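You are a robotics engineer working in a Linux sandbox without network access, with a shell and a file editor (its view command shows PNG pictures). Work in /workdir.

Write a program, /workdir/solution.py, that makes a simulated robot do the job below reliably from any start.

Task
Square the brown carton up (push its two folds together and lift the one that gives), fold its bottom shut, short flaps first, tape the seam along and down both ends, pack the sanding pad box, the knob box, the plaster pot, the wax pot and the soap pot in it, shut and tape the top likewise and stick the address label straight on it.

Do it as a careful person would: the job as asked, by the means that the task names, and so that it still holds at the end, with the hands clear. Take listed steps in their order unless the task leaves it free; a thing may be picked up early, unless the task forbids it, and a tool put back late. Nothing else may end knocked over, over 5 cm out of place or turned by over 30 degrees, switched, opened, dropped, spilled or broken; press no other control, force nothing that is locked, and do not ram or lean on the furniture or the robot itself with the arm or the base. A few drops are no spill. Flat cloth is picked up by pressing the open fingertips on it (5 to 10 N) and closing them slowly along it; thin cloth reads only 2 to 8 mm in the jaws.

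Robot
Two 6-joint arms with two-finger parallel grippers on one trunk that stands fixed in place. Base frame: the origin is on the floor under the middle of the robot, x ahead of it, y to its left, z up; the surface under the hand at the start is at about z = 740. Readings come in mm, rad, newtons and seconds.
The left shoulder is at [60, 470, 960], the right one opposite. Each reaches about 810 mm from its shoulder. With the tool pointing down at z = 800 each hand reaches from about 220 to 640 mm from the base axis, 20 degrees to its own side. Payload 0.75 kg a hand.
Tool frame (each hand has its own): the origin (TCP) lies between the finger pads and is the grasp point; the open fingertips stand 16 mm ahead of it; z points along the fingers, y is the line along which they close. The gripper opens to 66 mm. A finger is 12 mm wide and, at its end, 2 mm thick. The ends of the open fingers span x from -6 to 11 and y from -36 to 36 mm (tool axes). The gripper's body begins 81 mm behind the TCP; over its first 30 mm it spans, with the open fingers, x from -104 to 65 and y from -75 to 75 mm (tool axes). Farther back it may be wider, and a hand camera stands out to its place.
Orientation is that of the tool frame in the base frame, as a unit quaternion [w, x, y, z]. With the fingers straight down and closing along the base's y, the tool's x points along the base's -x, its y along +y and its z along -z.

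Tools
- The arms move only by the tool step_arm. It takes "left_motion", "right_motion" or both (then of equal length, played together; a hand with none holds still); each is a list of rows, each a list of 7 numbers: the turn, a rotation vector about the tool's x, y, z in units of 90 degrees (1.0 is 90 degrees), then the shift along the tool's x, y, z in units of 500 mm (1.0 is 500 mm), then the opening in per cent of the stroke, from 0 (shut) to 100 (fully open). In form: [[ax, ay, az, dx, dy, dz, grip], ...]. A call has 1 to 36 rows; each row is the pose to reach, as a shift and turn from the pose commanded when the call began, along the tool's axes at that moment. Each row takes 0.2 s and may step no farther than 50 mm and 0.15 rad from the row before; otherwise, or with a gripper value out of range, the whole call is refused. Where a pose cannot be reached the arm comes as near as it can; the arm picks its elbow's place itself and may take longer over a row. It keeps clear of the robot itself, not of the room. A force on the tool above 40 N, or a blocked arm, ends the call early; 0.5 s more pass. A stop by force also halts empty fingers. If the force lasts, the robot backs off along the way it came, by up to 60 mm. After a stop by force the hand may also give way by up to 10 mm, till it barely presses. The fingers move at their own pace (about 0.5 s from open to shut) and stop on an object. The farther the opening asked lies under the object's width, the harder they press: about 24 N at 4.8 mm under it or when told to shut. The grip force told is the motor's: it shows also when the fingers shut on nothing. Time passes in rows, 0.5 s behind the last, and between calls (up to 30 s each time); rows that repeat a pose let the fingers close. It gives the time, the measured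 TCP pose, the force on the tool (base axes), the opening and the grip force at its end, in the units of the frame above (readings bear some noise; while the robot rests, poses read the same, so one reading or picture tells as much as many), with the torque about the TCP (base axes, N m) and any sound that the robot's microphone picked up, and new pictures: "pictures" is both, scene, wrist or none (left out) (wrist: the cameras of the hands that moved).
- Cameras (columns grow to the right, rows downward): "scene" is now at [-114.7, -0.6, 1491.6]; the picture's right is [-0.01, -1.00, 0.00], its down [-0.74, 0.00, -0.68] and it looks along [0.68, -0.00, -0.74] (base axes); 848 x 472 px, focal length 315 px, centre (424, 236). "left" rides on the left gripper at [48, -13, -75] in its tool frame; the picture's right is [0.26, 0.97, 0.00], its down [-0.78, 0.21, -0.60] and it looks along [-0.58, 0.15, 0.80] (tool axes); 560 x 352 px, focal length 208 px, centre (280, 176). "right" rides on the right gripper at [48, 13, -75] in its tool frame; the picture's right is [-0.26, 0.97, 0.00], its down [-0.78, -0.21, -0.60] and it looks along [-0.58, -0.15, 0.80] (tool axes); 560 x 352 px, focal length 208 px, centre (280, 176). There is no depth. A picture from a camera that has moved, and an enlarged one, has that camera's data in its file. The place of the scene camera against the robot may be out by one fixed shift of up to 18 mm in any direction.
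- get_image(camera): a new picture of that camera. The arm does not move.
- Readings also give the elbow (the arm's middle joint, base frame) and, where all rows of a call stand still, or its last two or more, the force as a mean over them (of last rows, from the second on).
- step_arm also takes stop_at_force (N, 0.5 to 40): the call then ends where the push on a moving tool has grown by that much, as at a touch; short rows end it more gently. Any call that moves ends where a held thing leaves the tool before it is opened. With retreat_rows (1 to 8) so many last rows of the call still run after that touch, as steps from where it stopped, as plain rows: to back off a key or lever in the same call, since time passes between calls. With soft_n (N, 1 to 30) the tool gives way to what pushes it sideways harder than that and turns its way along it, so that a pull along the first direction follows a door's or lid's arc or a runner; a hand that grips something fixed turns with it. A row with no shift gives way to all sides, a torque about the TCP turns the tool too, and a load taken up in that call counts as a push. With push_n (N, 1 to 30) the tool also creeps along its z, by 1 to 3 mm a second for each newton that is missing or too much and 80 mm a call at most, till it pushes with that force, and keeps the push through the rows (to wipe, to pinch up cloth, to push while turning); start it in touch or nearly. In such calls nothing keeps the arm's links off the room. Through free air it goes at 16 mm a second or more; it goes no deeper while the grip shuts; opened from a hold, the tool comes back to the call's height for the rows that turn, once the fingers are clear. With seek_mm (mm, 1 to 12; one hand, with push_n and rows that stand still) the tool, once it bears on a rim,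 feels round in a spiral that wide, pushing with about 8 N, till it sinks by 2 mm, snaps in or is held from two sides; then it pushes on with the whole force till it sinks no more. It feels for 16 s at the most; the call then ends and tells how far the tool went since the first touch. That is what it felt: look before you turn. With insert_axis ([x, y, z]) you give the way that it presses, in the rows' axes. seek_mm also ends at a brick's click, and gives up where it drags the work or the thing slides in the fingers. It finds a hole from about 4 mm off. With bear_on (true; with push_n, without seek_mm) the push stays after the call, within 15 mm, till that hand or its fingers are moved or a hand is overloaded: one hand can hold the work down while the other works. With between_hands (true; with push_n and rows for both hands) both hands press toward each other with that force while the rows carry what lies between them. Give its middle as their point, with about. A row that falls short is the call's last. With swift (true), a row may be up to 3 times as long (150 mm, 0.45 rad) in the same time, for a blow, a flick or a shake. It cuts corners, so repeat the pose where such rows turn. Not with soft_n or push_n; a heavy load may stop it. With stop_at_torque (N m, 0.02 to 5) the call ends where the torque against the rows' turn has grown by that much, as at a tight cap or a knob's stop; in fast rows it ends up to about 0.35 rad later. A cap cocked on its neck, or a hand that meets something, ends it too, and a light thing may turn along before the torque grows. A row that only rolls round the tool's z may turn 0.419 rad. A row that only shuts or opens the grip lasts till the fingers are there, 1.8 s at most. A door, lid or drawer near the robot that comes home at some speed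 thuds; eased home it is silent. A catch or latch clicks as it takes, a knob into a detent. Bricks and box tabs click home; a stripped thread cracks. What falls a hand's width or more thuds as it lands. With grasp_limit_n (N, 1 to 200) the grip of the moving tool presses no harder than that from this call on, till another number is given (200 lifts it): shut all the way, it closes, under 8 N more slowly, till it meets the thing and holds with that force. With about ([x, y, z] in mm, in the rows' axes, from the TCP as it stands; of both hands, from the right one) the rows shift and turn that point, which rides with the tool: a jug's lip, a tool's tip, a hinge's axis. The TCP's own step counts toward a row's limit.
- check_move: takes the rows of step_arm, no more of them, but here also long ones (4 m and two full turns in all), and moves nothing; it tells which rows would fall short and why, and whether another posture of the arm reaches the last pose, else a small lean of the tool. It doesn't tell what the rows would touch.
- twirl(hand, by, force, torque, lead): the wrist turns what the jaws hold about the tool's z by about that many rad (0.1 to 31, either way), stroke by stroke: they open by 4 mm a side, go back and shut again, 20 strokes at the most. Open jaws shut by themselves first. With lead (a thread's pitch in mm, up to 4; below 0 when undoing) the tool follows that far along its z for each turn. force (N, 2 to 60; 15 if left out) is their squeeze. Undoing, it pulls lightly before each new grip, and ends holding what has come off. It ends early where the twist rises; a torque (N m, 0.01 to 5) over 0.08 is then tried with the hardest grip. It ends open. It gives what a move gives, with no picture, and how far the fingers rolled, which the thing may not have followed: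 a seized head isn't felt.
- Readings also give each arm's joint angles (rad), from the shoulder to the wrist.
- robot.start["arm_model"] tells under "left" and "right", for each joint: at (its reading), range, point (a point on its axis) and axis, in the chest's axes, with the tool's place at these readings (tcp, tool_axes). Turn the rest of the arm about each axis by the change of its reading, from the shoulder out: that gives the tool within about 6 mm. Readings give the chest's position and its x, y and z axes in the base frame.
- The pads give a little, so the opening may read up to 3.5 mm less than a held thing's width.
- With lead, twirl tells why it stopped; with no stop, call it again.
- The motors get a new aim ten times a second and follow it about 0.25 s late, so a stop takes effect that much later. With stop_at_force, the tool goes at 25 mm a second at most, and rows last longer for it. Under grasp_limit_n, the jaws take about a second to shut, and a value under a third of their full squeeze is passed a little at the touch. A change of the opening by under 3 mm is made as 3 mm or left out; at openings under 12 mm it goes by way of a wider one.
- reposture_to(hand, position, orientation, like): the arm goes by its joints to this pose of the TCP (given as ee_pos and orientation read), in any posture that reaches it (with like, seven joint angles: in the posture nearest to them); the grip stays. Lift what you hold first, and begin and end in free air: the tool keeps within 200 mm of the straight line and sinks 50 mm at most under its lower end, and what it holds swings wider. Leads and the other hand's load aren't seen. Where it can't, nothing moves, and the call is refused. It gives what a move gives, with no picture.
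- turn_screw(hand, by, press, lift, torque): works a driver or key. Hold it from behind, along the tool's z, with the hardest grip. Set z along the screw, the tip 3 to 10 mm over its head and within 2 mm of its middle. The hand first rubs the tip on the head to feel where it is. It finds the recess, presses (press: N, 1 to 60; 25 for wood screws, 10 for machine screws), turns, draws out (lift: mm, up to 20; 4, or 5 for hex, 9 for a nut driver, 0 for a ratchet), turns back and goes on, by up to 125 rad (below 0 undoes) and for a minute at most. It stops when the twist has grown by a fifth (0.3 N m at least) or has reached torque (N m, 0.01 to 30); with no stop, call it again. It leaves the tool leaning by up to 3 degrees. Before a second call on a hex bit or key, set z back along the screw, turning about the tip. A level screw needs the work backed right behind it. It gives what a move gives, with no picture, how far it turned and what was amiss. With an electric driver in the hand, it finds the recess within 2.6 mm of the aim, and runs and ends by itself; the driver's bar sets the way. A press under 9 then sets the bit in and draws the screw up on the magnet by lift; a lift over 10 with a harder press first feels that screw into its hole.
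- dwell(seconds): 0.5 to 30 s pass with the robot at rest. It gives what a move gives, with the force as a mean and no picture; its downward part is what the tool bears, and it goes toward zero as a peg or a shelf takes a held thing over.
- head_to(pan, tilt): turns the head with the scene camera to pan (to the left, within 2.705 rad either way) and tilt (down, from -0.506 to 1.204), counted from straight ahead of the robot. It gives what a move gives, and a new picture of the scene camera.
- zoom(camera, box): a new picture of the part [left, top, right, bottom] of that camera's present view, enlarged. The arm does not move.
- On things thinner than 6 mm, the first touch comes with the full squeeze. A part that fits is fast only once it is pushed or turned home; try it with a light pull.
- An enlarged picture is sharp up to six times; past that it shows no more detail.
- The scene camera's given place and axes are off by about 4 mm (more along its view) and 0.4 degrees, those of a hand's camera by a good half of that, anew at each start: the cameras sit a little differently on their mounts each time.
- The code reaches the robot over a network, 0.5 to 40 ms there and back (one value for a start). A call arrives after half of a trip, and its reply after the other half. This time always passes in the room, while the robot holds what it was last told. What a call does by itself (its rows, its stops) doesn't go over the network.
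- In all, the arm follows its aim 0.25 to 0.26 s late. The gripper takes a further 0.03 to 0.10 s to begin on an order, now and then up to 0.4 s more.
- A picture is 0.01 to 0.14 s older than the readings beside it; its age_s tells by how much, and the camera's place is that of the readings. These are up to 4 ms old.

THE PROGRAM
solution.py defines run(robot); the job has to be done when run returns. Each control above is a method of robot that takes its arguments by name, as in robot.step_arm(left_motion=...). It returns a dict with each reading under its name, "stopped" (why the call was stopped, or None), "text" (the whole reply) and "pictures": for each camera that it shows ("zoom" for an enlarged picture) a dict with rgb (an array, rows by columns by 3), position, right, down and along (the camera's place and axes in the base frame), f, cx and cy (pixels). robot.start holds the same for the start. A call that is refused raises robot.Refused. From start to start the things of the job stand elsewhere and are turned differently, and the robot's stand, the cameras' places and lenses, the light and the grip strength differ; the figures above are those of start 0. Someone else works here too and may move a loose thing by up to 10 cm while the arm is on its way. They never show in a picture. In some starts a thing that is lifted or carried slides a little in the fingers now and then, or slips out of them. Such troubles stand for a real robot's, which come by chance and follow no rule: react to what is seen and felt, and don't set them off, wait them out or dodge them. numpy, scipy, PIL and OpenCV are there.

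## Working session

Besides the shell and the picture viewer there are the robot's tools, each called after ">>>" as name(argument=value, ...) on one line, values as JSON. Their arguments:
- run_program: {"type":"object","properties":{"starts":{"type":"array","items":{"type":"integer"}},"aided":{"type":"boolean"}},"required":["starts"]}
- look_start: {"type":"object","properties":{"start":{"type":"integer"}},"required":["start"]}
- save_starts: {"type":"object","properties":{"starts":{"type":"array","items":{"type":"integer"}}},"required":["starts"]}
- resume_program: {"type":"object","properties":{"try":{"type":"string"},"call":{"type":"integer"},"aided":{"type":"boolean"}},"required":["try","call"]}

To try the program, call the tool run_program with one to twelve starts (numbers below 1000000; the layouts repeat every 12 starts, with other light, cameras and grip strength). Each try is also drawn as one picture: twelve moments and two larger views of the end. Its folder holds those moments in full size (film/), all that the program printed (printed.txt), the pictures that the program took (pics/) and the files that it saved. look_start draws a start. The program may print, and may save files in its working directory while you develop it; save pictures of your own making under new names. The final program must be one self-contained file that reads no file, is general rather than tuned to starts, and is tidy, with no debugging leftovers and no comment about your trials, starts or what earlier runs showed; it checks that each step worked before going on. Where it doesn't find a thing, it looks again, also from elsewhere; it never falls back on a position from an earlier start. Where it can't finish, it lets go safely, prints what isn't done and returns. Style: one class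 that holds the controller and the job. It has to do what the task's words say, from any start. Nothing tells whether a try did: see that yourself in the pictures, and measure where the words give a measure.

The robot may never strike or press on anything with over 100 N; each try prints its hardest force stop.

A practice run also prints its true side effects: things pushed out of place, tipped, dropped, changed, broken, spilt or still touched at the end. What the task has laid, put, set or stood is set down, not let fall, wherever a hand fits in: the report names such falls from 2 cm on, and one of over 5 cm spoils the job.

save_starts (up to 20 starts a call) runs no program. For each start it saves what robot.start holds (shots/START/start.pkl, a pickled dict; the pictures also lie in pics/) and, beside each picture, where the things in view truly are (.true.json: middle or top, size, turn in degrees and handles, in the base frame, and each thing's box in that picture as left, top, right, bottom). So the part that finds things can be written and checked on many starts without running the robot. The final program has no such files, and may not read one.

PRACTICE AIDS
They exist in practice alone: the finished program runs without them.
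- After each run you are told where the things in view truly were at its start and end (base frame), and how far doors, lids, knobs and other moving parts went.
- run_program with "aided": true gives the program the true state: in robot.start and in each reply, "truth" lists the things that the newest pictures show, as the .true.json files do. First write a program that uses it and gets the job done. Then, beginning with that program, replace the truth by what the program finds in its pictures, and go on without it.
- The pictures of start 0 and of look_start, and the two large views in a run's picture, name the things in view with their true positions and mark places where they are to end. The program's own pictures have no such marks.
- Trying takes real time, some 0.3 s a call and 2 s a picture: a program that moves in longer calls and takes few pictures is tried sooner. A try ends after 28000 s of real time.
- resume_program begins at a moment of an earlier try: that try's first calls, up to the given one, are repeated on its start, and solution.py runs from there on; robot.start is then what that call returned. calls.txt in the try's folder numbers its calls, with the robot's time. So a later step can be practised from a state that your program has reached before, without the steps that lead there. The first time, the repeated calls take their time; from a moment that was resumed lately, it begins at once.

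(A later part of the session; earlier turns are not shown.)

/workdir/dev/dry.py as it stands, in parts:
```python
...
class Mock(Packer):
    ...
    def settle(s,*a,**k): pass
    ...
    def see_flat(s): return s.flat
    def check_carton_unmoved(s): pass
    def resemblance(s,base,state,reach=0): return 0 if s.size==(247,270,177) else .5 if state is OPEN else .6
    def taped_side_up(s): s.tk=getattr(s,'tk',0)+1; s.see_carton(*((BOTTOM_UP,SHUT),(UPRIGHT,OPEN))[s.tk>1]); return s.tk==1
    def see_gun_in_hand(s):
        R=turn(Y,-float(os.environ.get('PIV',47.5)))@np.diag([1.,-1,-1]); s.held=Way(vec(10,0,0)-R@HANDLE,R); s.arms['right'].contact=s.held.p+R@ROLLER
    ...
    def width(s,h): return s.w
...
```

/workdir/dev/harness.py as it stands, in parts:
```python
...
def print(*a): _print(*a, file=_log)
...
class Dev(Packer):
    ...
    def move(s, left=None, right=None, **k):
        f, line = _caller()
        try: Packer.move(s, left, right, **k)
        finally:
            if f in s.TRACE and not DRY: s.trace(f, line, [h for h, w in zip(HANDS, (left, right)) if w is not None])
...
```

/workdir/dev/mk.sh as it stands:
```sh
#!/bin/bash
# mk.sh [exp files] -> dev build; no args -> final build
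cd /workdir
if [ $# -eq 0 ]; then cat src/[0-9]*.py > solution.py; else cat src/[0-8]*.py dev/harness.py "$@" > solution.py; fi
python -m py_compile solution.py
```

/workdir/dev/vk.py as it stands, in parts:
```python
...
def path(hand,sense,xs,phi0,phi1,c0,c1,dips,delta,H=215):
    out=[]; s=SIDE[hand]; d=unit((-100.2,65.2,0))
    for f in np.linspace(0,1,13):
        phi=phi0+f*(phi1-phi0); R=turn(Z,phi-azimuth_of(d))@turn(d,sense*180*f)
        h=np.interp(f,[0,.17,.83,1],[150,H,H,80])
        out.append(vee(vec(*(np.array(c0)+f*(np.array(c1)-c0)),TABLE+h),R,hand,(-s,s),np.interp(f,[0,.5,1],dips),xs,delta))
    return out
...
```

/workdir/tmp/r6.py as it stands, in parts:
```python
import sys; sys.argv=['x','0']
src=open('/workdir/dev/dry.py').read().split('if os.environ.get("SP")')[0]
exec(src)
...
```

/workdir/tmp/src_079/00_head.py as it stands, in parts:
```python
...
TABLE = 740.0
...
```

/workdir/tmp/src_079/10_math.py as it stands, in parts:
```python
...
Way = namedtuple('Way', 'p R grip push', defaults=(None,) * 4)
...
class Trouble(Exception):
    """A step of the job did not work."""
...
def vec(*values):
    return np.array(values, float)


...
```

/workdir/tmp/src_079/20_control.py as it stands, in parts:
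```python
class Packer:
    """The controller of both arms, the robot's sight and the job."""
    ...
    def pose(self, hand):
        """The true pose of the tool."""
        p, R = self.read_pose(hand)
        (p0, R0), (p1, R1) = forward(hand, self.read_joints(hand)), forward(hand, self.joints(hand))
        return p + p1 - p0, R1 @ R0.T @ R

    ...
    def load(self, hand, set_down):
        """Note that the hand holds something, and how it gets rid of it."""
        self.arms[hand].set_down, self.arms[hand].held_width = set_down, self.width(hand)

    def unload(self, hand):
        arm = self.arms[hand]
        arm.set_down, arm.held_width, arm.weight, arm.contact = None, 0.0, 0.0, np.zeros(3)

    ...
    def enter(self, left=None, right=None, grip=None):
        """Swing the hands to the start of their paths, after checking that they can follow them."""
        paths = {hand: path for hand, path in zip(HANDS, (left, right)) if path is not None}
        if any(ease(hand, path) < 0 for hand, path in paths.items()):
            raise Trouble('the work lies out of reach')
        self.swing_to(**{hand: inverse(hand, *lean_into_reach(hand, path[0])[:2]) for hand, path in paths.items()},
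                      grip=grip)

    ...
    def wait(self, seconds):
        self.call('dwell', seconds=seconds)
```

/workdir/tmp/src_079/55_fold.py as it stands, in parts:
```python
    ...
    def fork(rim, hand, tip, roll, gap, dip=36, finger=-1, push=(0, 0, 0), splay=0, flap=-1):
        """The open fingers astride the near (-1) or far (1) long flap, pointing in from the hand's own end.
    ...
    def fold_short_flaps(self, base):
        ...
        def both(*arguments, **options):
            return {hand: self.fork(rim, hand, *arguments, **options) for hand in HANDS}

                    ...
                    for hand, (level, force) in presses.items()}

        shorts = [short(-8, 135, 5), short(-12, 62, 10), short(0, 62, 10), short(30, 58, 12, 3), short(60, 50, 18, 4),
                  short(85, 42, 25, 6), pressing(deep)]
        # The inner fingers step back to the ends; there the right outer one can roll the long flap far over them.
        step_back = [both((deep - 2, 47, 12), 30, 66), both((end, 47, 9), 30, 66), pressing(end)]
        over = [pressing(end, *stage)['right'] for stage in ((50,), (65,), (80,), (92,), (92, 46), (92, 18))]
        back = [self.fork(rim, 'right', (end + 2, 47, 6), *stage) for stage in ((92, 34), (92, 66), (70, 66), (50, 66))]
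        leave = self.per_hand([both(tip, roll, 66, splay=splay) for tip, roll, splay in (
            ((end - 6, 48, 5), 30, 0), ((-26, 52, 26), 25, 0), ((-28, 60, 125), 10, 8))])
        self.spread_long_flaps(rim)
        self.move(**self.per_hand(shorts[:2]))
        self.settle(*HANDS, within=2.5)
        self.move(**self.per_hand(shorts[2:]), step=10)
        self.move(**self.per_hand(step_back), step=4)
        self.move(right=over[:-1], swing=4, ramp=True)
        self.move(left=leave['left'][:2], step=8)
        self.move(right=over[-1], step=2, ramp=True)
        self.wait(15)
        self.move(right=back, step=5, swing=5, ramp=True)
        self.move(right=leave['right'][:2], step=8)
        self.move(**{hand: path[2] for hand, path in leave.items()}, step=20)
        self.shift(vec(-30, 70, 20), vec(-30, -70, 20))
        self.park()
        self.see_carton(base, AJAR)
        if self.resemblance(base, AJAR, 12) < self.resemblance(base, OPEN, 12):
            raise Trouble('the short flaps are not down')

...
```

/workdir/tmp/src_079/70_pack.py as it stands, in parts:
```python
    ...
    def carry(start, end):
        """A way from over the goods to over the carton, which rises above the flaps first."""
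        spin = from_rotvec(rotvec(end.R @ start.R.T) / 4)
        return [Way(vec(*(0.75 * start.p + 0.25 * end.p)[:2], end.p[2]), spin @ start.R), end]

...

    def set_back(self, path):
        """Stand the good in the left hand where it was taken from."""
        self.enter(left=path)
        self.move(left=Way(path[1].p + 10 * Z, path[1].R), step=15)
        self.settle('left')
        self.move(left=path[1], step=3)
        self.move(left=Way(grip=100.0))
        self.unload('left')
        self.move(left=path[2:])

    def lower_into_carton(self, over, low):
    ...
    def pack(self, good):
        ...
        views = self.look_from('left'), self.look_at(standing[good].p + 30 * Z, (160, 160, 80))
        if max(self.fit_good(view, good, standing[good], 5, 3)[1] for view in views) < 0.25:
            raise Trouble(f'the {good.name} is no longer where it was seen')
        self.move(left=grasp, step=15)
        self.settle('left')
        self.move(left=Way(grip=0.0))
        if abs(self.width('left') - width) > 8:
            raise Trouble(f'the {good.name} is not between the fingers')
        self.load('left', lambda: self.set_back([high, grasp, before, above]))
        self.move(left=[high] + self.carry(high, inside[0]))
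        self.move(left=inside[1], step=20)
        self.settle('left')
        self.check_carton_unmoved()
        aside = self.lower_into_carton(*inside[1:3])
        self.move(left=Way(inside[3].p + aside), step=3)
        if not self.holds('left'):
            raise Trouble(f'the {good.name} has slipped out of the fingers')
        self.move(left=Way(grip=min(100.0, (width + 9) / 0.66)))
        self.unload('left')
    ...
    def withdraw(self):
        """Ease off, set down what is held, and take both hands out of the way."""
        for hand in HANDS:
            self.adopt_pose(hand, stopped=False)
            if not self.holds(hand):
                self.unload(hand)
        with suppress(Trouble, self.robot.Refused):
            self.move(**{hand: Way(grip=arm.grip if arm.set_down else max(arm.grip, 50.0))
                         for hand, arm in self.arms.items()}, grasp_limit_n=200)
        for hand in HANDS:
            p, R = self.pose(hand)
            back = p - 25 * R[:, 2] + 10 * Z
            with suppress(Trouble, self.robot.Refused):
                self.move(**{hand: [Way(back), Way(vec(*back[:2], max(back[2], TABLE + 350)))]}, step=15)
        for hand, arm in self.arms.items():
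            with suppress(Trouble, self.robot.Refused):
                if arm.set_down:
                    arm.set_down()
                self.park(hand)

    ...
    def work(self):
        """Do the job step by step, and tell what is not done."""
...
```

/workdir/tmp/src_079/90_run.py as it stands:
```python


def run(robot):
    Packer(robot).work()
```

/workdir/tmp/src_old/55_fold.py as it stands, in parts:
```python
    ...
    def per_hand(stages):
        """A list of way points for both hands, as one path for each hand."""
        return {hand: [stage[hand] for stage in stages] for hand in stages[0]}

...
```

```bash
cd /workdir && cat > tmp/e.py <<'EOF'
import re
def sub(f,a,b):
    s=open(f).read(); assert s.count(a)==1,(f,a,s.count(a)); open(f,'w').write(s.replace(a,b))
sub('src/55_fold.py',"""        leave = self.per_hand([both(tip, roll, 66, splay=splay)""","""        # Beside the long flap, the shut left fingers hold the carton down while the right ones draw out of the fold.
        hold = [self.fork(rim, 'left', (inside, 122, up), 10, 0, push=(0, 0, -force))
                for inside, up, force in ((-26, 26, 0), (end, 22, 0), (end, -1, 10))]
        leave = self.per_hand([both(tip, roll, 66, splay=splay)""")
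sub('src/55_fold.py',"""        self.wait(15)
        self.move(right=back, step=5, swing=5, ramp=True)
        self.move(right=leave['right'][:2], step=8)
""","""        self.wait(11)
        self.move(left=hold[:2], step=16)
        self.move(left=hold[2], step=5)
        self.move(right=back, step=5, swing=5, ramp=True)
        self.move(right=leave['right'][:2], step=8)
        self.move(left=hold[1::-1], step=10)
""")
sub('src/90_run.py',"""                self.move(**{hand: [Way(back), Way(vec(*back[:2], max(back[2], TABLE + 350)))]}, step=15)
""","""                self.move(**{hand: Way(back)}, step=15)
                for height in np.arange(TABLE + 350, back[2], -45)[::-1]:   # as far up as the arm reaches
                    self.move(**{hand: Way(vec(*back[:2], height))}, step=15)
""")
sub('src/70_pack.py','''    def set_back(self, path):
        """Stand the good in the left hand where it was taken from."""
        self.enter(left=path)
        self.move(left=Way(path[1].p + 10 * Z, path[1].R), step=15)
        self.settle('left')
        self.move(left=path[1], step=3)
        self.move(left=Way(grip=100.0))
        self.unload('left')
        self.move(left=path[2:])
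''','''    def set_back(self, approach, grasp, leave):
        """Stand the good in the left hand where it was taken from."""
        self.enter(left=approach)
        self.move(left=approach[1:] + [Way(grasp.p + 10 * Z, grasp.R)], step=15)
        self.settle('left')
        self.move(left=grasp, step=3)
        self.move(left=Way(grip=100.0))
        self.unload('left')
        self.move(left=leave)
''')
sub('src/70_pack.py',"""        self.load('left', lambda: self.set_back([high, grasp, before, above]))
        self.move(left=[high] + self.carry(high, inside[0]))
""","""        risen, over = self.carry(high, inside[0])
        self.load('left', lambda: self.set_back([risen, high], grasp, [before, above]))
        self.move(left=[high, risen, over])
        self.settle('left', within=4)
""")
EOF
python tmp/e.py; sed -n 80,140p dev/dry.py; tail -30 dev/harness.py; ls dev; timeout 200 python dev/dry.py 0 3 | tail -50
```

```text
    def taped_side_up(s): s.tk=getattr(s,'tk',0)+1; s.see_carton(*((BOTTOM_UP,SHUT),(UPRIGHT,OPEN))[s.tk>1]); return s.tk==1
    def see_gun_in_hand(s):
        R=turn(Y,-float(os.environ.get('PIV',47.5)))@np.diag([1.,-1,-1]); s.held=Way(vec(10,0,0)-R@HANDLE,R); s.arms['right'].contact=s.held.p+R@ROLLER
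    def slide_flat(s,flat,goal): Packer.slide_flat(s,flat,goal); s.flat=goal; print('   goal',goal.p[:2],round(azimuth_of(goal.R[:,0])),end=' ')
    def see_sleeve(s): s.size=(247,270,177); return 86
    def carry_round(s,base): s.size=(247,177,base+189); Packer.carry_round(s,base)
    def see_carton(s,base,state,*a): s.size=(247,177,base+WALL+(CARD if state is SHUT else FLAP)); return s.carton
    def tape_seen(s,*a): return np.ones(1,bool)
    def gap_seen(s,*a): return False
    def see_goods(s,goods): return {g:s.goods[g] for g in goods}
    def see_gun(s): s.w=22; return s.L.gun
    def gun_below(s,g): return g
    def point(s,h,c=FINGERTIP): s.k=getattr(s,'k',0)+1; return Packer.point(s,h,c)
    def see_label(s,guess,reach,*a): return s.L.label if reach>100 else guess
    def find_label(s,v,g,r): s.lk=getattr(s,'lk',0)+1; return g if s.lk==1 else None
    def fit_good(s,v,good,g,*a): return g,1
    def plan_packing(s,*a): r=Packer.plan_packing(s,*a); s.w=r[0]; return r
    def width(s,h): return s.w
if os.environ.get("SP"): G["SHUT_PLACE"]=eval(os.environ["SP"])
ALL={}
for st in (list(map(int,sys.argv[1:])) or range(12)):
    F=Fake(); F.b=Mock(F); F.b.setup(lays.layout(st)); print(st,end=' '); F.b.work(); print('t',round(F.t),'calls',F.n)
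    for k,v in F.flags.items(): ALL.setdefault(k,[]).append(f'{st}:{v:.2f}' if 'limit' in k[1] or 'jump' in k[1] else f'{st}:{v:.0f}')
for k,v in ALL.items(): print(*k,' '.join(v) if len(v)<7 else f'{len(v)}x {min(v,key=lambda x:float(x.split(":")[1]))}')
    def move(s, left=None, right=None, **k):
        f, line = _caller()
        try: Packer.move(s, left, right, **k)
        finally:
            if f in s.TRACE and not DRY: s.trace(f, line, [h for h, w in zip(HANDS, (left, right)) if w is not None])
    def trace(s, f, line, hands):
        t = f'[{s.n}] {f}:{line}'
        for h in hands:
            p, R = s.pose(h); a = s.arms[h]; c = p + R @ a.contact if a.contact.any() else s.point(h)
            if s.carton is not None and f in ('withdraw', 'fold_short_flaps', 'shut_long_flaps', 'spread_long_flaps', 'draw_tape', 'pack', 'lay_label', 'press_label', 'lower_into_carton'): c = (c - s.carton.p) @ s.carton.R
            t += f' | {h[0]}{_f(c)} e{_f(p - a.way.p)}{np.degrees(np.linalg.norm(rotvec(R @ a.way.R.T))):.0f}d F{_f(s.reading[h + "_ft_force"])} w{s.width(h):.0f}'
        if not hasattr(s, 'overview'): return print(t)
        s.truth = {k: v for k, v in s.truth.items() if 'carton' not in k}
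        centre, size = ((430, 0, 850), (330, 520, 250))
        if f in ('take_gun', 'put_gun_back', 'take_label'): centre, size = (420, -320, 850), (330, 420, 250)
        if f == 'pack': centre, size = (450, 180, 850), (330, 700, 250)
        v = s.look_at(vec(*centre), size); Image.fromarray(v.rgb).save(f'{s.n:03}_{f[:5]}{line}.jpg', quality=88); T = s.truth
        c = T.get('brown carton')
        if c and f not in ('take_gun', 'put_gun_back', 'take_label', 'pack'):
            t += f" || {_f(c['centre'])}{c['yaw']:.0f}/{c['tilt']} " + ' '.join(''.join(w[0] for w in k.split()[2:4]) + str(round(v['now'], 1 if abs(v['now']) < 4 else None)) for k, v in sorted(T.items()) if 'now' in v and (abs(v['now']) > 0.7) and not (k.endswith('wall') and 'left' not in k))
        if f in ('take_gun', 'put_gun_back', 'draw_tape') and 'red tape gun' in T and 'right' in hands:
            g = T['red tape gun']; p, R = s.pose('right'); G, H = vec(*g['centre']), vec(*g['handles'][0])
            if f == 'draw_tape' and s.carton is not None:
                d = unit(G - H); c = R @ s.held.R[:, 2]; c = unit(c - d * (c @ d)); a = turn(c, -11.25) @ d
                t += f" ROL{_f((G + 141.5 * a - 50.5 * np.cross(c, a) - s.carton.p) @ s.carton.R)}"
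            else: t += f" gun{_f((G - p) @ R)}{_f((H - p) @ R)}"
        if f == 'pack' and c and s.carton is not None:
            t += ' || ' + ' '.join(f"{g.name[:3]}{_f((vec(*k['centre']) - g.size[2] / 2 * Z - s.carton.p) @ s.carton.R)}{k['tilt']}" for g in GOODS if (k := T.get(g.name)) and k['centre'][1] < 230)
        if 'label' in f and (k := T.get('address label')): t += f" lab{_f(k['centre'])}{k['yaw']:.0f}/{k['tilt']}"
        print(t)
cal.py
cal2.py
cal3.py
calo.py
cs.py
cs2.py
cs3.py
dry.py
e1.py
e2.py
e3.py
e4.py
ed.py
geo.py
gw.py
gw2.py
harness.py
hy.py
hy2.py
lay.py
lays.py
lg.sh
lib.py
lk.py
mk.sh
mont.py
off.py
ov.py
ov2.py
pk.py
pk2.py
rect.py
sm.sh
st.py
t.py
t2.py
t3.py
t4.py
t5.py
t6.py
t7.py
tp.sh
vk.py
vk2.py
vk3.py
0    goal [420.  72.] -90 t 899 calls 328
3    goal [436. 128.] -90 t 899 calls 328
tom up roll_up:988 left deck 0:16
tom up roll_up:988 right deck 0:16
tom up take_short_flaps:972 left deck 0:16 3:20
tom up take_short_flaps:972 right deck 0:16 3:20
tom up roll_up:990 left deck 0:20
tom up roll_up:990 right deck 0:20
tom up roll_up:993 left deck 0:20 3:20
tom up roll_up:993 right deck 0:20 3:20
bottom shut_long_flaps:1225 HANDS 0:14 3:14
ad box pack:1463 left soap pot 0:-0 3:-1
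he top shut_long_flaps:1225 HANDS 0:14 3:14
he top draw_tape:1315 right leaflet swing 0:17
carton lay_label:1549 right deck 0:11 3:11Traceback (most recent call last):
  File "/workdir/tmp/e.py", line 18, in <module>
    sub('src/90_run.py',"""                self.move(**{hand: [Way(back), Way(vec(*back[:2], max(back[2], TABLE + 350)))]}, step=15)
    ~~~^^^^^^^^^^^^^^^^^^^^^^^^^^^^^^^^^^^^^^^^^^^^^^^^^^^^^^^^^^^^^^^^^^^^^^^^^^^^^^^^^^^^^^^^^^^^^^^^^^^^^^^^^^^^^^^^^^^^^^^^^^^^^
    ""","""                self.move(**{hand: Way(back)}, step=15)
    ^^^^^^^^^^^^^^^^^^^^^^^^^^^^^^^^^^^^^^^^^^^^^^^^^^^^^^^^^^^^^^
                    for height in np.arange(TABLE + 350, back[2], -45)[::-1]:   # as far up as the arm reaches
                    ^^^^^^^^^^^^^^^^^^^^^^^^^^^^^^^^^^^^^^^^^^^^^^^^^^^^^^^^^^^^^^^^^^^^^^^^^^^^^^^^^^^^^^^^^^
                        self.move(**{hand: Way(vec(*back[:2], height))}, step=15)
                        ^^^^^^^^^^^^^^^^^^^^^^^^^^^^^^^^^^^^^^^^^^^^^^^^^^^^^^^^^
    """)
    ^^^^
  File "/workdir/tmp/e.py", line 3, in sub
    s=open(f).read(); assert s.count(a)==1,(f,a,s.count(a)); open(f,'w').write(s.replace(a,b))
                             ^^^^^^^^^^^^^
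AssertionError: ('src/90_run.py', '                self.move(**{hand: [Way(back), Way(vec(*back[:2], max(back[2], TABLE + 350)))]}, step=15)\n', 0)
```

```bash
cd /workdir && grep -ln "def withdraw" src/* && python - <<'EOF'
s=open('tmp/e.py').read()
head=s[:s.index("sub('src/55_fold.py'")]; rest=s[s.index("sub('src/90_run.py'"):].replace('src/90_run.py','src/70_pack.py')
exec(head+rest)
EOF
cat > tmp/dry_inj.py <<'EOF'
s=open('/workdir/dev/dry.py').read()
s=s.replace("    def check_carton_unmoved(s): pass\n","""    def check_carton_unmoved(s):
        k=s.__dict__.setdefault('inj',set())
        if s.stepname.startswith('pack') and s.stepname not in k: k.add(s.stepname); raise Trouble('injected')
""").replace("    def width(s,h): return s.w","    def width(s,h): return s.w\n    def set_back(s,*a):\n        print('   risen to',s.pose('left')[0].round(),end=''); Packer.set_back(s,*a); print(' set back')")
exec(s)
EOF
(timeout 100 python tmp/dry_inj.py 6 > tmp/inj6.txt 2>&1 &) ; (timeout 100 python tmp/dry_inj.py 1 > tmp/inj1.txt 2>&1 &); timeout 100 python tmp/dry_inj.py 4 | cut -c1-150; cat tmp/inj6.txt tmp/inj1.txt | grep -v "deck\|Trying" | cut -c1-150; cat dev/t7.py
```

```text
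src/70_pack.py
4 Trying to pack the sanding pad box: injected.
Trying to pack the knob box: injected.
   risen to [ 447.  -68. 1090.] set back
Trying to pack the plaster pot: injected.
   risen to [ 407.   -5. 1090.] set back
Trying to pack the wax pot: injected.
   risen to [ 360.    0. 1090.] set back
Trying to pack the soap pot: injected.
   risen to [ 380.  -43. 1090.] set back
t 1048 calls 418
tom up roll_up:988 right deck 4:8
tom up take_short_flaps:972 right deck 4:8
tom up roll_up:990 right deck 4:12
tom up roll_up:993 left deck 4:20
tom up roll_up:993 right deck 4:20
tom up take_short_flaps:972 left deck 4:20
bottom shut_long_flaps:1225 HANDS 4:14
ad box pack:1463 left plaster pot 4:-2
he top shut_long_flaps:1225 HANDS 4:14
carton lay_label:1551 right deck 4:11
   risen to [ 447.  -68. 1090.] set back
   risen to [ 407.   -5. 1090.] set back
   risen to [ 360.    0. 1090.] set back
   risen to [ 380.  -43. 1090.] set back
t 1074 calls 426
bottom shut_long_flaps:1225 HANDS 6:14
bottom take_gun:1252 right feeder 6:3
bottom put_gun_back:1290 right feeder 6:4
ad box pack:1463 left soap pot 6:-1
he top shut_long_flaps:1225 HANDS 6:14
he top take_gun:1252 right feeder 6:3
he top draw_tape:1315 right leaflet swing 6:15
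he top put_gun_back:1290 right feeder 6:4
import sys; sys.path.insert(0,'/workdir/dev')
from off import *
ims=[]
for f,base,c in (('061_start7/256_see',83,(386,-57,-31.8)),('062_start7/474_see',0,(403,-31,-39.6)),('065_start7/586_see',0,(395,-42,-34.2))):
    v,T=loadview('runs/'+f); R=turn(Z,c[2]); p=vec(c[0],c[1],TABLE+base)
    a,b=np.meshgrid(np.arange(95,-95,-.4),np.arange(120,-10,-.4))
    G=p+np.stack([-123.5+0*a,a,b],-1)@R.T; im=sample(v.rgb,project(v,G))
    for z in range(0,120,20): cv2.line(im,(0,int((120-z)/.4)),(30,int((120-z)/.4)),(0,255,0)); cv2.putText(im,str(z),(32,int((120-z)/.4)+4),0,.4,(0,255,0))
    ims.append(im)
Image.fromarray(np.hstack(ims)).save('tmp/m.jpg')
```

```bash
cd /workdir && cat > tmp/x4.py <<'EOF'


def run(robot):
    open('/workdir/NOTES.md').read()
    Dev.TRACE = ('fold_short_flaps',)
    d = Dev(robot, stop=4); d.maxfail = 2
    d.work()
    raise RuntimeError('practice of the first four steps ends here')
EOF
dev/mk.sh tmp/x4.py
```

```text
(no output)
```

>>> run_program(starts=[112,107,114,105,5,8], aided=true)

```text
start 112: the program crashed; ended at 254 s after 136 calls; force stops 0; side effects: none; picture: runs/081_start112/film.png
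truly, at the start (base frame, mm): brown carton middle [428.0, 63.0, 742.0], turned -96.0 degrees; sanding pad box middle [488.0, 376.0, 766.0], turned -14.0 degrees; brown carton inside top [384.0, 68.0, 828.0], turned -96.0 degrees; knob box middle [425.0, 301.0, 769.0], turned -14.0 degrees; plaster pot middle [469.0, 473.0, 780.0], turned -14.0 degrees; wax pot middle [508.0, 280.0, 769.0], turned -14.0 degrees; soap pot middle [554.0, 452.0, 783.0], turned -14.0 degrees; address label middle [494.0, -502.0, 815.0], turned -94.0 degrees; brown carton back bottom flap middle [316.0, -95.0, 752.0], turned to 0.0 degrees (shut 90.0, open 0.0); brown carton back wall middle [410.0, -105.0, 752.0], turned to 178.0 degrees (shut 90.0, open 0.0); brown carton front bottom flap middle [335.0, 74.0, 742.0], turned to 0.0 degrees (shut 90.0, open 0.0); brown carton left bottom flap middle [343.0, 108.0, 749.0], turned to 0.0 degrees (shut 90.0, open 0.0); goods board middle [488.0, 376.0, 744.0], turned -14.0 degrees; brown carton left wall middle [432.0, 98.0, 749.0], turned to 2.0 degrees (shut 90.0, open 0.0); brown carton back top flap middle [503.0, -116.0, 752.0], turned to 0.0 degrees (shut 90.0, open 0.0); brown carton front top flap middle [522.0, 53.0, 742.0], turned to 0.0 degrees (shut 90.0, open 0.0)
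truly, at the end (base frame, mm): brown carton middle [346.0, -105.0, 876.0], turned -36.0 degrees; sanding pad box middle [488.0, 376.0, 766.0], turned -14.0 degrees; knob box middle [425.0, 301.0, 769.0], turned -14.0 degrees; plaster pot middle [469.0, 473.0, 780.0], turned -14.0 degrees; wax pot middle [508.0, 280.0, 769.0], turned -14.0 degrees; soap pot middle [554.0, 452.0, 783.0], turned -14.0 degrees; address label middle [494.0, -502.0, 815.0], turned -94.0 degrees; label feeder middle [520.0, -504.0, 777.0], turned -94.0 degrees; red tape gun middle [430.0, -326.0, 769.0], turned 0.0 degrees; goods board middle [488.0, 376.0, 744.0], turned -14.0 degrees
truly, parts that move: brown carton back bottom flap turns from 90 (shut) to 0 (open) degrees: 0 at the start, -6.8 to 0.2 on the way, -1.3 at the end; brown carton back wall turns from 90 (shut) to 0 (open) degrees: 178 at the start, 45 to 178 on the way, 92.3 at the end; brown carton front bottom flap turns from 90 (shut) to 0 (open) degrees: 0 at the start, -7.2 to 79 on the way, 43.7 at the end; brown carton left bottom flap turns from 90 (shut) to 0 (open) degrees: 0 at the start, -0.2 to 112.8 on the way, 95.1 at the end; brown carton left wall turns from 90 (shut) to 0 (open) degrees: 2 at the start, 2 to 135 on the way, 87.7 at the end; brown carton back top flap turns from 90 (shut) to 0 (open) degrees: 0 at the start, 0 to 1.4 on the way, 1.4 at the end; brown carton front top flap turns from 90 (shut) to 0 (open) degrees: 0 at the start, 0 to 0.5 on the way, 0.5 at the end; brown carton left top flap turns from 90 (shut) to 0 (open) degrees: 0 at the start, -0.1 to 0 on the way, -0.1 at the end
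Traceback (most recent call last):
  File "solution.py", line 1779, in run
    raise RuntimeError('practice of the first four steps ends here')
RuntimeError: practice of the first four steps ends here

start 107: the program crashed; ended at 270 s after 144 calls; force stops 0; side effects: none; picture: runs/081_start107/film.png
truly, at the start (base frame, mm): brown carton middle [453.0, 77.0, 742.0], turned -96.0 degrees; sanding pad box middle [461.0, 391.0, 766.0], turned 32.0 degrees; brown carton inside top [409.0, 82.0, 828.0], turned -96.0 degrees; knob box middle [470.0, 293.0, 769.0], turned 32.0 degrees; plaster pot middle [378.0, 446.0, 780.0], turned 32.0 degrees; wax pot middle [543.0, 338.0, 769.0], turned 32.0 degrees; soap pot middle [452.0, 491.0, 783.0], turned 32.0 degrees; address label middle [414.0, -449.0, 815.0], turned -93.0 degrees; brown carton back bottom flap middle [341.0, -82.0, 752.0], turned to 0.0 degrees (shut 90.0, open 0.0); brown carton back wall middle [435.0, -92.0, 752.0], turned to 178.0 degrees (shut 90.0, open 0.0); brown carton front bottom flap middle [360.0, 87.0, 742.0], turned to 0.0 degrees (shut 90.0, open 0.0); brown carton left bottom flap middle [368.0, 122.0, 749.0], turned to 0.0 degrees (shut 90.0, open 0.0); brown carton left wall middle [457.0, 112.0, 749.0], turned to 2.0 degrees (shut 90.0, open 0.0); brown carton back top flap middle [528.0, -102.0, 752.0], turned to 0.0 degrees (shut 90.0, open 0.0); brown carton front top flap middle [546.0, 67.0, 742.0], turned to 0.0 degrees (shut 90.0, open 0.0); brown carton left top flap middle [546.0, 102.0, 749.0], turned to 0.0 degrees (shut 90.0, open 0.0)
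truly, at the end (base frame, mm): brown carton middle [350.0, -104.0, 876.0], turned -36.0 degrees; sanding pad box middle [461.0, 391.0, 766.0], turned 32.0 degrees; knob box middle [470.0, 293.0, 769.0], turned 32.0 degrees; plaster pot middle [378.0, 446.0, 780.0], turned 32.0 degrees; wax pot middle [543.0, 338.0, 769.0], turned 32.0 degrees; soap pot middle [452.0, 491.0, 783.0], turned 32.0 degrees; address label middle [414.0, -449.0, 815.0], turned -93.0 degrees; label feeder middle [440.0, -450.0, 777.0], turned -93.0 degrees; goods board middle [461.0, 391.0, 744.0], turned 32.0 degrees; red tape gun middle [417.0, -298.0, 769.0], turned 1.0 degrees
truly, parts that move: brown carton back bottom flap turns from 90 (shut) to 0 (open) degrees: 0 at the start, -6.5 to 0.1 on the way, -1.4 at the end; brown carton back wall turns from 90 (shut) to 0 (open) degrees: 178 at the start, 45 to 178 on the way, 92.3 at the end; brown carton front bottom flap turns from 90 (shut) to 0 (open) degrees: 0 at the start, -8 to 78 on the way, 42.8 at the end; brown carton left bottom flap turns from 90 (shut) to 0 (open) degrees: 0 at the start, -0.5 to 111.3 on the way, 88.7 at the end; brown carton left wall turns from 90 (shut) to 0 (open) degrees: 2 at the start, 2 to 135 on the way, 87.7 at the end; brown carton back top flap turns from 90 (shut) to 0 (open) degrees: 0 at the start, 0 to 0.1 on the way, 0.1 at the end; brown carton front top flap turns from 90 (shut) to 0 (open) degrees: 0 at the start, 0 to 0.4 on the way, 0.2 at the end; brown carton left top flap turns from 90 (shut) to 0 (open) degrees: 0 at the start, -0.1 to 0 on the way, -0.1 at the end
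Traceback (most recent call last):
  File "solution.py", line 1779, in run
    raise RuntimeError('practice of the first four steps ends here')
RuntimeError: practice of the first four steps ends here

start 114: the program crashed; ended at 275 s after 147 calls; force stops 0; side effects: none; picture: runs/081_start114/film.png
truly, at the start (base frame, mm): brown carton middle [435.0, 80.0, 742.0], turned -90.0 degrees; sanding pad box middle [567.0, 392.0, 766.0], turned 114.0 degrees; brown carton inside top [390.0, 80.0, 828.0], turned -90.0 degrees; knob box middle [665.0, 388.0, 769.0], turned 114.0 degrees; plaster pot middle [502.0, 317.0, 780.0], turned 114.0 degrees; wax pot middle [630.0, 466.0, 769.0], turned 114.0 degrees; soap pot middle [467.0, 396.0, 783.0], turned 114.0 degrees; address label middle [439.0, -445.0, 815.0], turned -90.0 degrees; brown carton back bottom flap middle [341.0, -90.0, 752.0], turned to 0.0 degrees (shut 90.0, open 0.0); brown carton front bottom flap middle [341.0, 80.0, 742.0], turned to 0.0 degrees (shut 90.0, open 0.0); brown carton back wall middle [435.0, -90.0, 752.0], turned to 178.0 degrees (shut 90.0, open 0.0); brown carton left bottom flap middle [345.0, 115.0, 749.0], turned to 0.0 degrees (shut 90.0, open 0.0); brown carton left wall middle [435.0, 115.0, 749.0], turned to 2.0 degrees (shut 90.0, open 0.0); brown carton back top flap middle [529.0, -90.0, 752.0], turned to 0.0 degrees (shut 90.0, open 0.0); brown carton front top flap middle [529.0, 80.0, 742.0], turned to 0.0 degrees (shut 90.0, open 0.0); brown carton left top flap middle [525.0, 115.0, 749.0], turned to 0.0 degrees (shut 90.0, open 0.0)
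truly, at the end (base frame, mm): brown carton middle [341.0, -103.0, 876.0], turned -37.0 degrees; sanding pad box middle [567.0, 392.0, 766.0], turned 114.0 degrees; brown carton inside top [393.0, -34.0, 921.0], turned -37.0 degrees; knob box middle [665.0, 388.0, 769.0], turned 114.0 degrees; plaster pot middle [502.0, 317.0, 780.0], turned 114.0 degrees; wax pot middle [630.0, 466.0, 769.0], turned 114.0 degrees; soap pot middle [467.0, 396.0, 783.0], turned 114.0 degrees; address label middle [439.0, -445.0, 815.0], turned -90.0 degrees; label feeder middle [465.0, -445.0, 777.0], turned -90.0 degrees; red tape gun middle [454.0, -300.0, 769.0], turned 0.0 degrees
truly, parts that move: brown carton back bottom flap turns from 90 (shut) to 0 (open) degrees: 0 at the start, -7.7 to 0.1 on the way, -1.4 at the end; brown carton front bottom flap turns from 90 (shut) to 0 (open) degrees: 0 at the start, -8.5 to 79.4 on the way, 44.4 at the end; brown carton back wall turns from 90 (shut) to 0 (open) degrees: 178 at the start, 45 to 178 on the way, 92.3 at the end; brown carton left bottom flap turns from 90 (shut) to 0 (open) degrees: 0 at the start, -0.2 to 112.7 on the way, 88.7 at the end; brown carton left wall turns from 90 (shut) to 0 (open) degrees: 2 at the start, 2 to 135 on the way, 87.7 at the end; brown carton back top flap turns from 90 (shut) to 0 (open) degrees: 0 at the start, 0 to 1.4 on the way, 1.4 at the end; brown carton front top flap turns from 90 (shut) to 0 (open) degrees: 0 at the start, 0 to 1.4 on the way, 1.2 at the end; brown carton left top flap turns from 90 (shut) to 0 (open) degrees: 0 at the start, -0.1 to 0 on the way, -0.1 at the end
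Traceback (most recent call last):
  File "solution.py", line 1779, in run
    raise RuntimeError('practice of the first four steps ends here')
RuntimeError: practice of the first four steps ends here

start 105: the program crashed; ended at 279 s after 150 calls; force stops 0; side effects: none; picture: runs/081_start105/film.png
truly, at the start (base frame, mm): brown carton middle [398.0, 42.0, 742.0], turned -83.0 degrees; sanding pad box middle [431.0, 379.0, 766.0], turned -166.0 degrees; brown carton inside top [354.0, 37.0, 828.0], turned -83.0 degrees; knob box middle [453.0, 475.0, 769.0], turned -166.0 degrees; plaster pot middle [493.0, 301.0, 780.0], turned -166.0 degrees; wax pot middle [370.0, 454.0, 769.0], turned -166.0 degrees; soap pot middle [408.0, 281.0, 783.0], turned -166.0 degrees; address label middle [330.0, -505.0, 815.0], turned -90.0 degrees; goods board middle [431.0, 379.0, 744.0], turned -166.0 degrees; brown carton front bottom flap middle [305.0, 31.0, 742.0], turned to 0.0 degrees (shut 90.0, open 0.0); brown carton back bottom flap middle [325.0, -137.0, 752.0], turned to 0.0 degrees (shut 90.0, open 0.0); brown carton left bottom flap middle [305.0, 67.0, 749.0], turned to 0.0 degrees (shut 90.0, open 0.0); brown carton back wall middle [418.0, -126.0, 752.0], turned to 178.0 degrees (shut 90.0, open 0.0); brown carton left wall middle [394.0, 77.0, 749.0], turned to 2.0 degrees (shut 90.0, open 0.0); brown carton left top flap middle [483.0, 88.0, 749.0], turned to 0.0 degrees (shut 90.0, open 0.0); brown carton front top flap middle [491.0, 53.0, 742.0], turned to 0.0 degrees (shut 90.0, open 0.0)
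truly, at the end (base frame, mm): brown carton middle [347.0, -105.0, 876.0], turned -37.0 degrees; sanding pad box middle [431.0, 379.0, 766.0], turned -166.0 degrees; knob box middle [453.0, 475.0, 769.0], turned -166.0 degrees; plaster pot middle [493.0, 301.0, 780.0], turned -166.0 degrees; wax pot middle [370.0, 454.0, 769.0], turned -166.0 degrees; soap pot middle [408.0, 281.0, 783.0], turned -166.0 degrees; address label middle [330.0, -505.0, 815.0], turned -90.0 degrees; label feeder middle [356.0, -505.0, 777.0], turned -90.0 degrees; goods board middle [431.0, 379.0, 744.0], turned -166.0 degrees; red tape gun middle [405.0, -332.0, 769.0], turned 8.0 degrees
truly, parts that move: brown carton front bottom flap turns from 90 (shut) to 0 (open) degrees: 0 at the start, -7.8 to 77.9 on the way, 42.9 at the end; brown carton back bottom flap turns from 90 (shut) to 0 (open) degrees: 0 at the start, -7.6 to 0.2 on the way, -1.4 at the end; brown carton left bottom flap turns from 90 (shut) to 0 (open) degrees: 0 at the start, -0.9 to 113.4 on the way, 97 at the end; brown carton back wall turns from 90 (shut) to 0 (open) degrees: 178 at the start, 45 to 178 on the way, 92.3 at the end; brown carton left wall turns from 90 (shut) to 0 (open) degrees: 2 at the start, 2 to 135 on the way, 87.7 at the end; brown carton left top flap turns from 90 (shut) to 0 (open) degrees: 0 at the start, 0 to 0.1 on the way, -0 at the end; brown carton front top flap turns from 90 (shut) to 0 (open) degrees: 0 at the start, 0 to 1.7 on the way, 0.5 at the end; brown carton back top flap turns from 90 (shut) to 0 (open) degrees: 0 at the start, 0 to 2.5 on the way, 2.5 at the end
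Traceback (most recent call last):
  File "solution.py", line 1779, in run
    raise RuntimeError('practice of the first four steps ends here')
RuntimeError: practice of the first four steps ends here

start 5: the program crashed; ended at 276 s after 152 calls; force stops 0; side effects: none; picture: runs/081_start5/film.png
truly, at the start (base frame, mm): sanding pad box middle [463.0, 427.0, 766.0], turned 1.0 degrees; brown carton inside top [426.0, 140.0, 828.0], turned -104.0 degrees; knob box middle [420.0, 338.0, 769.0], turned 1.0 degrees; plaster pot middle [419.0, 516.0, 780.0], turned 1.0 degrees; wax pot middle [506.0, 340.0, 769.0], turned 1.0 degrees; soap pot middle [506.0, 518.0, 783.0], turned 1.0 degrees; address label middle [358.0, -443.0, 815.0], turned -93.0 degrees; label feeder middle [384.0, -445.0, 777.0], turned -93.0 degrees; brown carton left bottom flap middle [391.0, 185.0, 749.0], turned to 0.0 degrees (shut 90.0, open 0.0); goods board middle [463.0, 427.0, 744.0], turned 1.0 degrees; brown carton front bottom flap middle [378.0, 152.0, 742.0], turned to 0.0 degrees (shut 90.0, open 0.0); brown carton left wall middle [478.0, 163.0, 749.0], turned to 2.0 degrees (shut 90.0, open 0.0); red tape gun middle [453.0, -270.0, 769.0], turned -4.0 degrees; blue work shorts middle [744.0, -477.0, 773.0], its own corners (two of the hem, then the upper outer ends) [[734.0, -522.0, 741.0], [863.0, -513.0, 741.0], [862.0, -409.0, 746.0], [714.0, -383.0, 742.0]], the middle of its top edge [820.0, -456.0, 741.0], 18% lying open; brown carton left top flap middle [565.0, 142.0, 749.0], turned to 0.0 degrees (shut 90.0, open 0.0); brown carton back bottom flap middle [337.0, -13.0, 752.0], turned to 0.0 degrees (shut 90.0, open 0.0)
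truly, at the end (base frame, mm): brown carton middle [343.0, -104.0, 876.0], turned -36.0 degrees; sanding pad box middle [463.0, 427.0, 766.0], turned 1.0 degrees; brown carton inside top [395.0, -34.0, 921.0], turned -36.0 degrees; knob box middle [420.0, 338.0, 769.0], turned 1.0 degrees; plaster pot middle [419.0, 516.0, 780.0], turned 1.0 degrees; wax pot middle [506.0, 340.0, 769.0], turned 1.0 degrees; soap pot middle [506.0, 518.0, 783.0], turned 1.0 degrees; address label middle [358.0, -443.0, 815.0], turned -93.0 degrees; label feeder middle [384.0, -445.0, 777.0], turned -93.0 degrees; goods board middle [463.0, 427.0, 744.0], turned 1.0 degrees
truly, parts that move: brown carton left bottom flap turns from 90 (shut) to 0 (open) degrees: 0 at the start, -0.8 to 112.8 on the way, 95.1 at the end; brown carton front bottom flap turns from 90 (shut) to 0 (open) degrees: 0 at the start, -8.2 to 78.5 on the way, 43.3 at the end; brown carton left wall turns from 90 (shut) to 0 (open) degrees: 2 at the start, 2 to 135 on the way, 87.7 at the end; brown carton left top flap turns from 90 (shut) to 0 (open) degrees: 0 at the start, -0.1 to 0 on the way, -0.1 at the end; brown carton back bottom flap turns from 90 (shut) to 0 (open) degrees: 0 at the start, -7 to 0.2 on the way, -1.4 at the end; brown carton front top flap turns from 90 (shut) to 0 (open) degrees: 0 at the start, 0 to 1.1 on the way, 1.1 at the end; brown carton back top flap turns from 90 (shut) to 0 (open) degrees: 0 at the start, 0 to 1.6 on the way, 1.6 at the end; brown carton back wall turns from 90 (shut) to 0 (open) degrees: 178 at the start, 45 to 178 on the way, 92.3 at the end
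Traceback (most recent call last):
  File "solution.py", line 1779, in run
    raise RuntimeError('practice of the first four steps ends here')
RuntimeError: practice of the first four steps ends here

start 8: the program crashed; ended at 281 s after 149 calls; force stops 0; side effects: none; picture: runs/081_start8/film.png
truly, at the start (base frame, mm): sanding pad box middle [569.0, 364.0, 766.0], turned 84.0 degrees; brown carton inside top [420.0, 101.0, 828.0], turned -82.0 degrees; knob box middle [652.0, 312.0, 769.0], turned 84.0 degrees; plaster pot middle [475.0, 332.0, 780.0], turned 84.0 degrees; wax pot middle [661.0, 397.0, 769.0], turned 84.0 degrees; soap pot middle [484.0, 418.0, 783.0], turned 84.0 degrees; address label middle [406.0, -450.0, 815.0], turned -83.0 degrees; brown carton back bottom flap middle [396.0, -75.0, 752.0], turned to 0.0 degrees (shut 90.0, open 0.0); brown carton left bottom flap middle [370.0, 129.0, 749.0], turned to 0.0 degrees (shut 90.0, open 0.0); brown carton front bottom flap middle [371.0, 94.0, 742.0], turned to 0.0 degrees (shut 90.0, open 0.0); brown carton left wall middle [459.0, 142.0, 749.0], turned to 2.0 degrees (shut 90.0, open 0.0); goods board middle [569.0, 364.0, 744.0], turned 84.0 degrees; brown carton back wall middle [488.0, -61.0, 752.0], turned to 178.0 degrees (shut 90.0, open 0.0); brown carton left top flap middle [548.0, 155.0, 749.0], turned to 0.0 degrees (shut 90.0, open 0.0); brown carton front top flap middle [557.0, 120.0, 742.0], turned to 0.0 degrees (shut 90.0, open 0.0); brown carton back top flap middle [581.0, -48.0, 752.0], turned to 0.0 degrees (shut 90.0, open 0.0)
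truly, at the end (base frame, mm): brown carton middle [330.0, -115.0, 876.0], turned -35.0 degrees; sanding pad box middle [569.0, 364.0, 766.0], turned 84.0 degrees; brown carton inside top [380.0, -44.0, 921.0], turned -35.0 degrees; knob box middle [652.0, 312.0, 769.0], turned 84.0 degrees; plaster pot middle [475.0, 332.0, 780.0], turned 84.0 degrees; wax pot middle [661.0, 397.0, 769.0], turned 84.0 degrees; soap pot middle [484.0, 418.0, 783.0], turned 84.0 degrees; address label middle [406.0, -450.0, 815.0], turned -83.0 degrees; label feeder middle [432.0, -447.0, 777.0], turned -83.0 degrees; red tape gun middle [433.0, -289.0, 769.0], turned 5.0 degrees
truly, parts that move: brown carton back bottom flap turns from 90 (shut) to 0 (open) degrees: 0 at the start, -6.7 to 0.1 on the way, -1.3 at the end; brown carton left bottom flap turns from 90 (shut) to 0 (open) degrees: 0 at the start, -1.5 to 114.5 on the way, 87.7 at the end; brown carton front bottom flap turns from 90 (shut) to 0 (open) degrees: 0 at the start, -8.6 to 79.4 on the way, 44.3 at the end; brown carton left wall turns from 90 (shut) to 0 (open) degrees: 2 at the start, 2 to 135 on the way, 89 at the end; brown carton back wall turns from 90 (shut) to 0 (open) degrees: 178 at the start, 45 to 178 on the way, 91 at the end; brown carton left top flap turns from 90 (shut) to 0 (open) degrees: 0 at the start, 0 to 0 on the way, -0 at the end; brown carton front top flap turns from 90 (shut) to 0 (open) degrees: 0 at the start, 0 to 1.7 on the way, 0.7 at the end; brown carton back top flap turns from 90 (shut) to 0 (open) degrees: 0 at the start, -1.2 to 0.2 on the way, -1.1 at the end
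Traceback (most recent call last):
  File "solution.py", line 1779, in run
    raise RuntimeError('practice of the first four steps ends here')
RuntimeError: practice of the first four steps ends here
```

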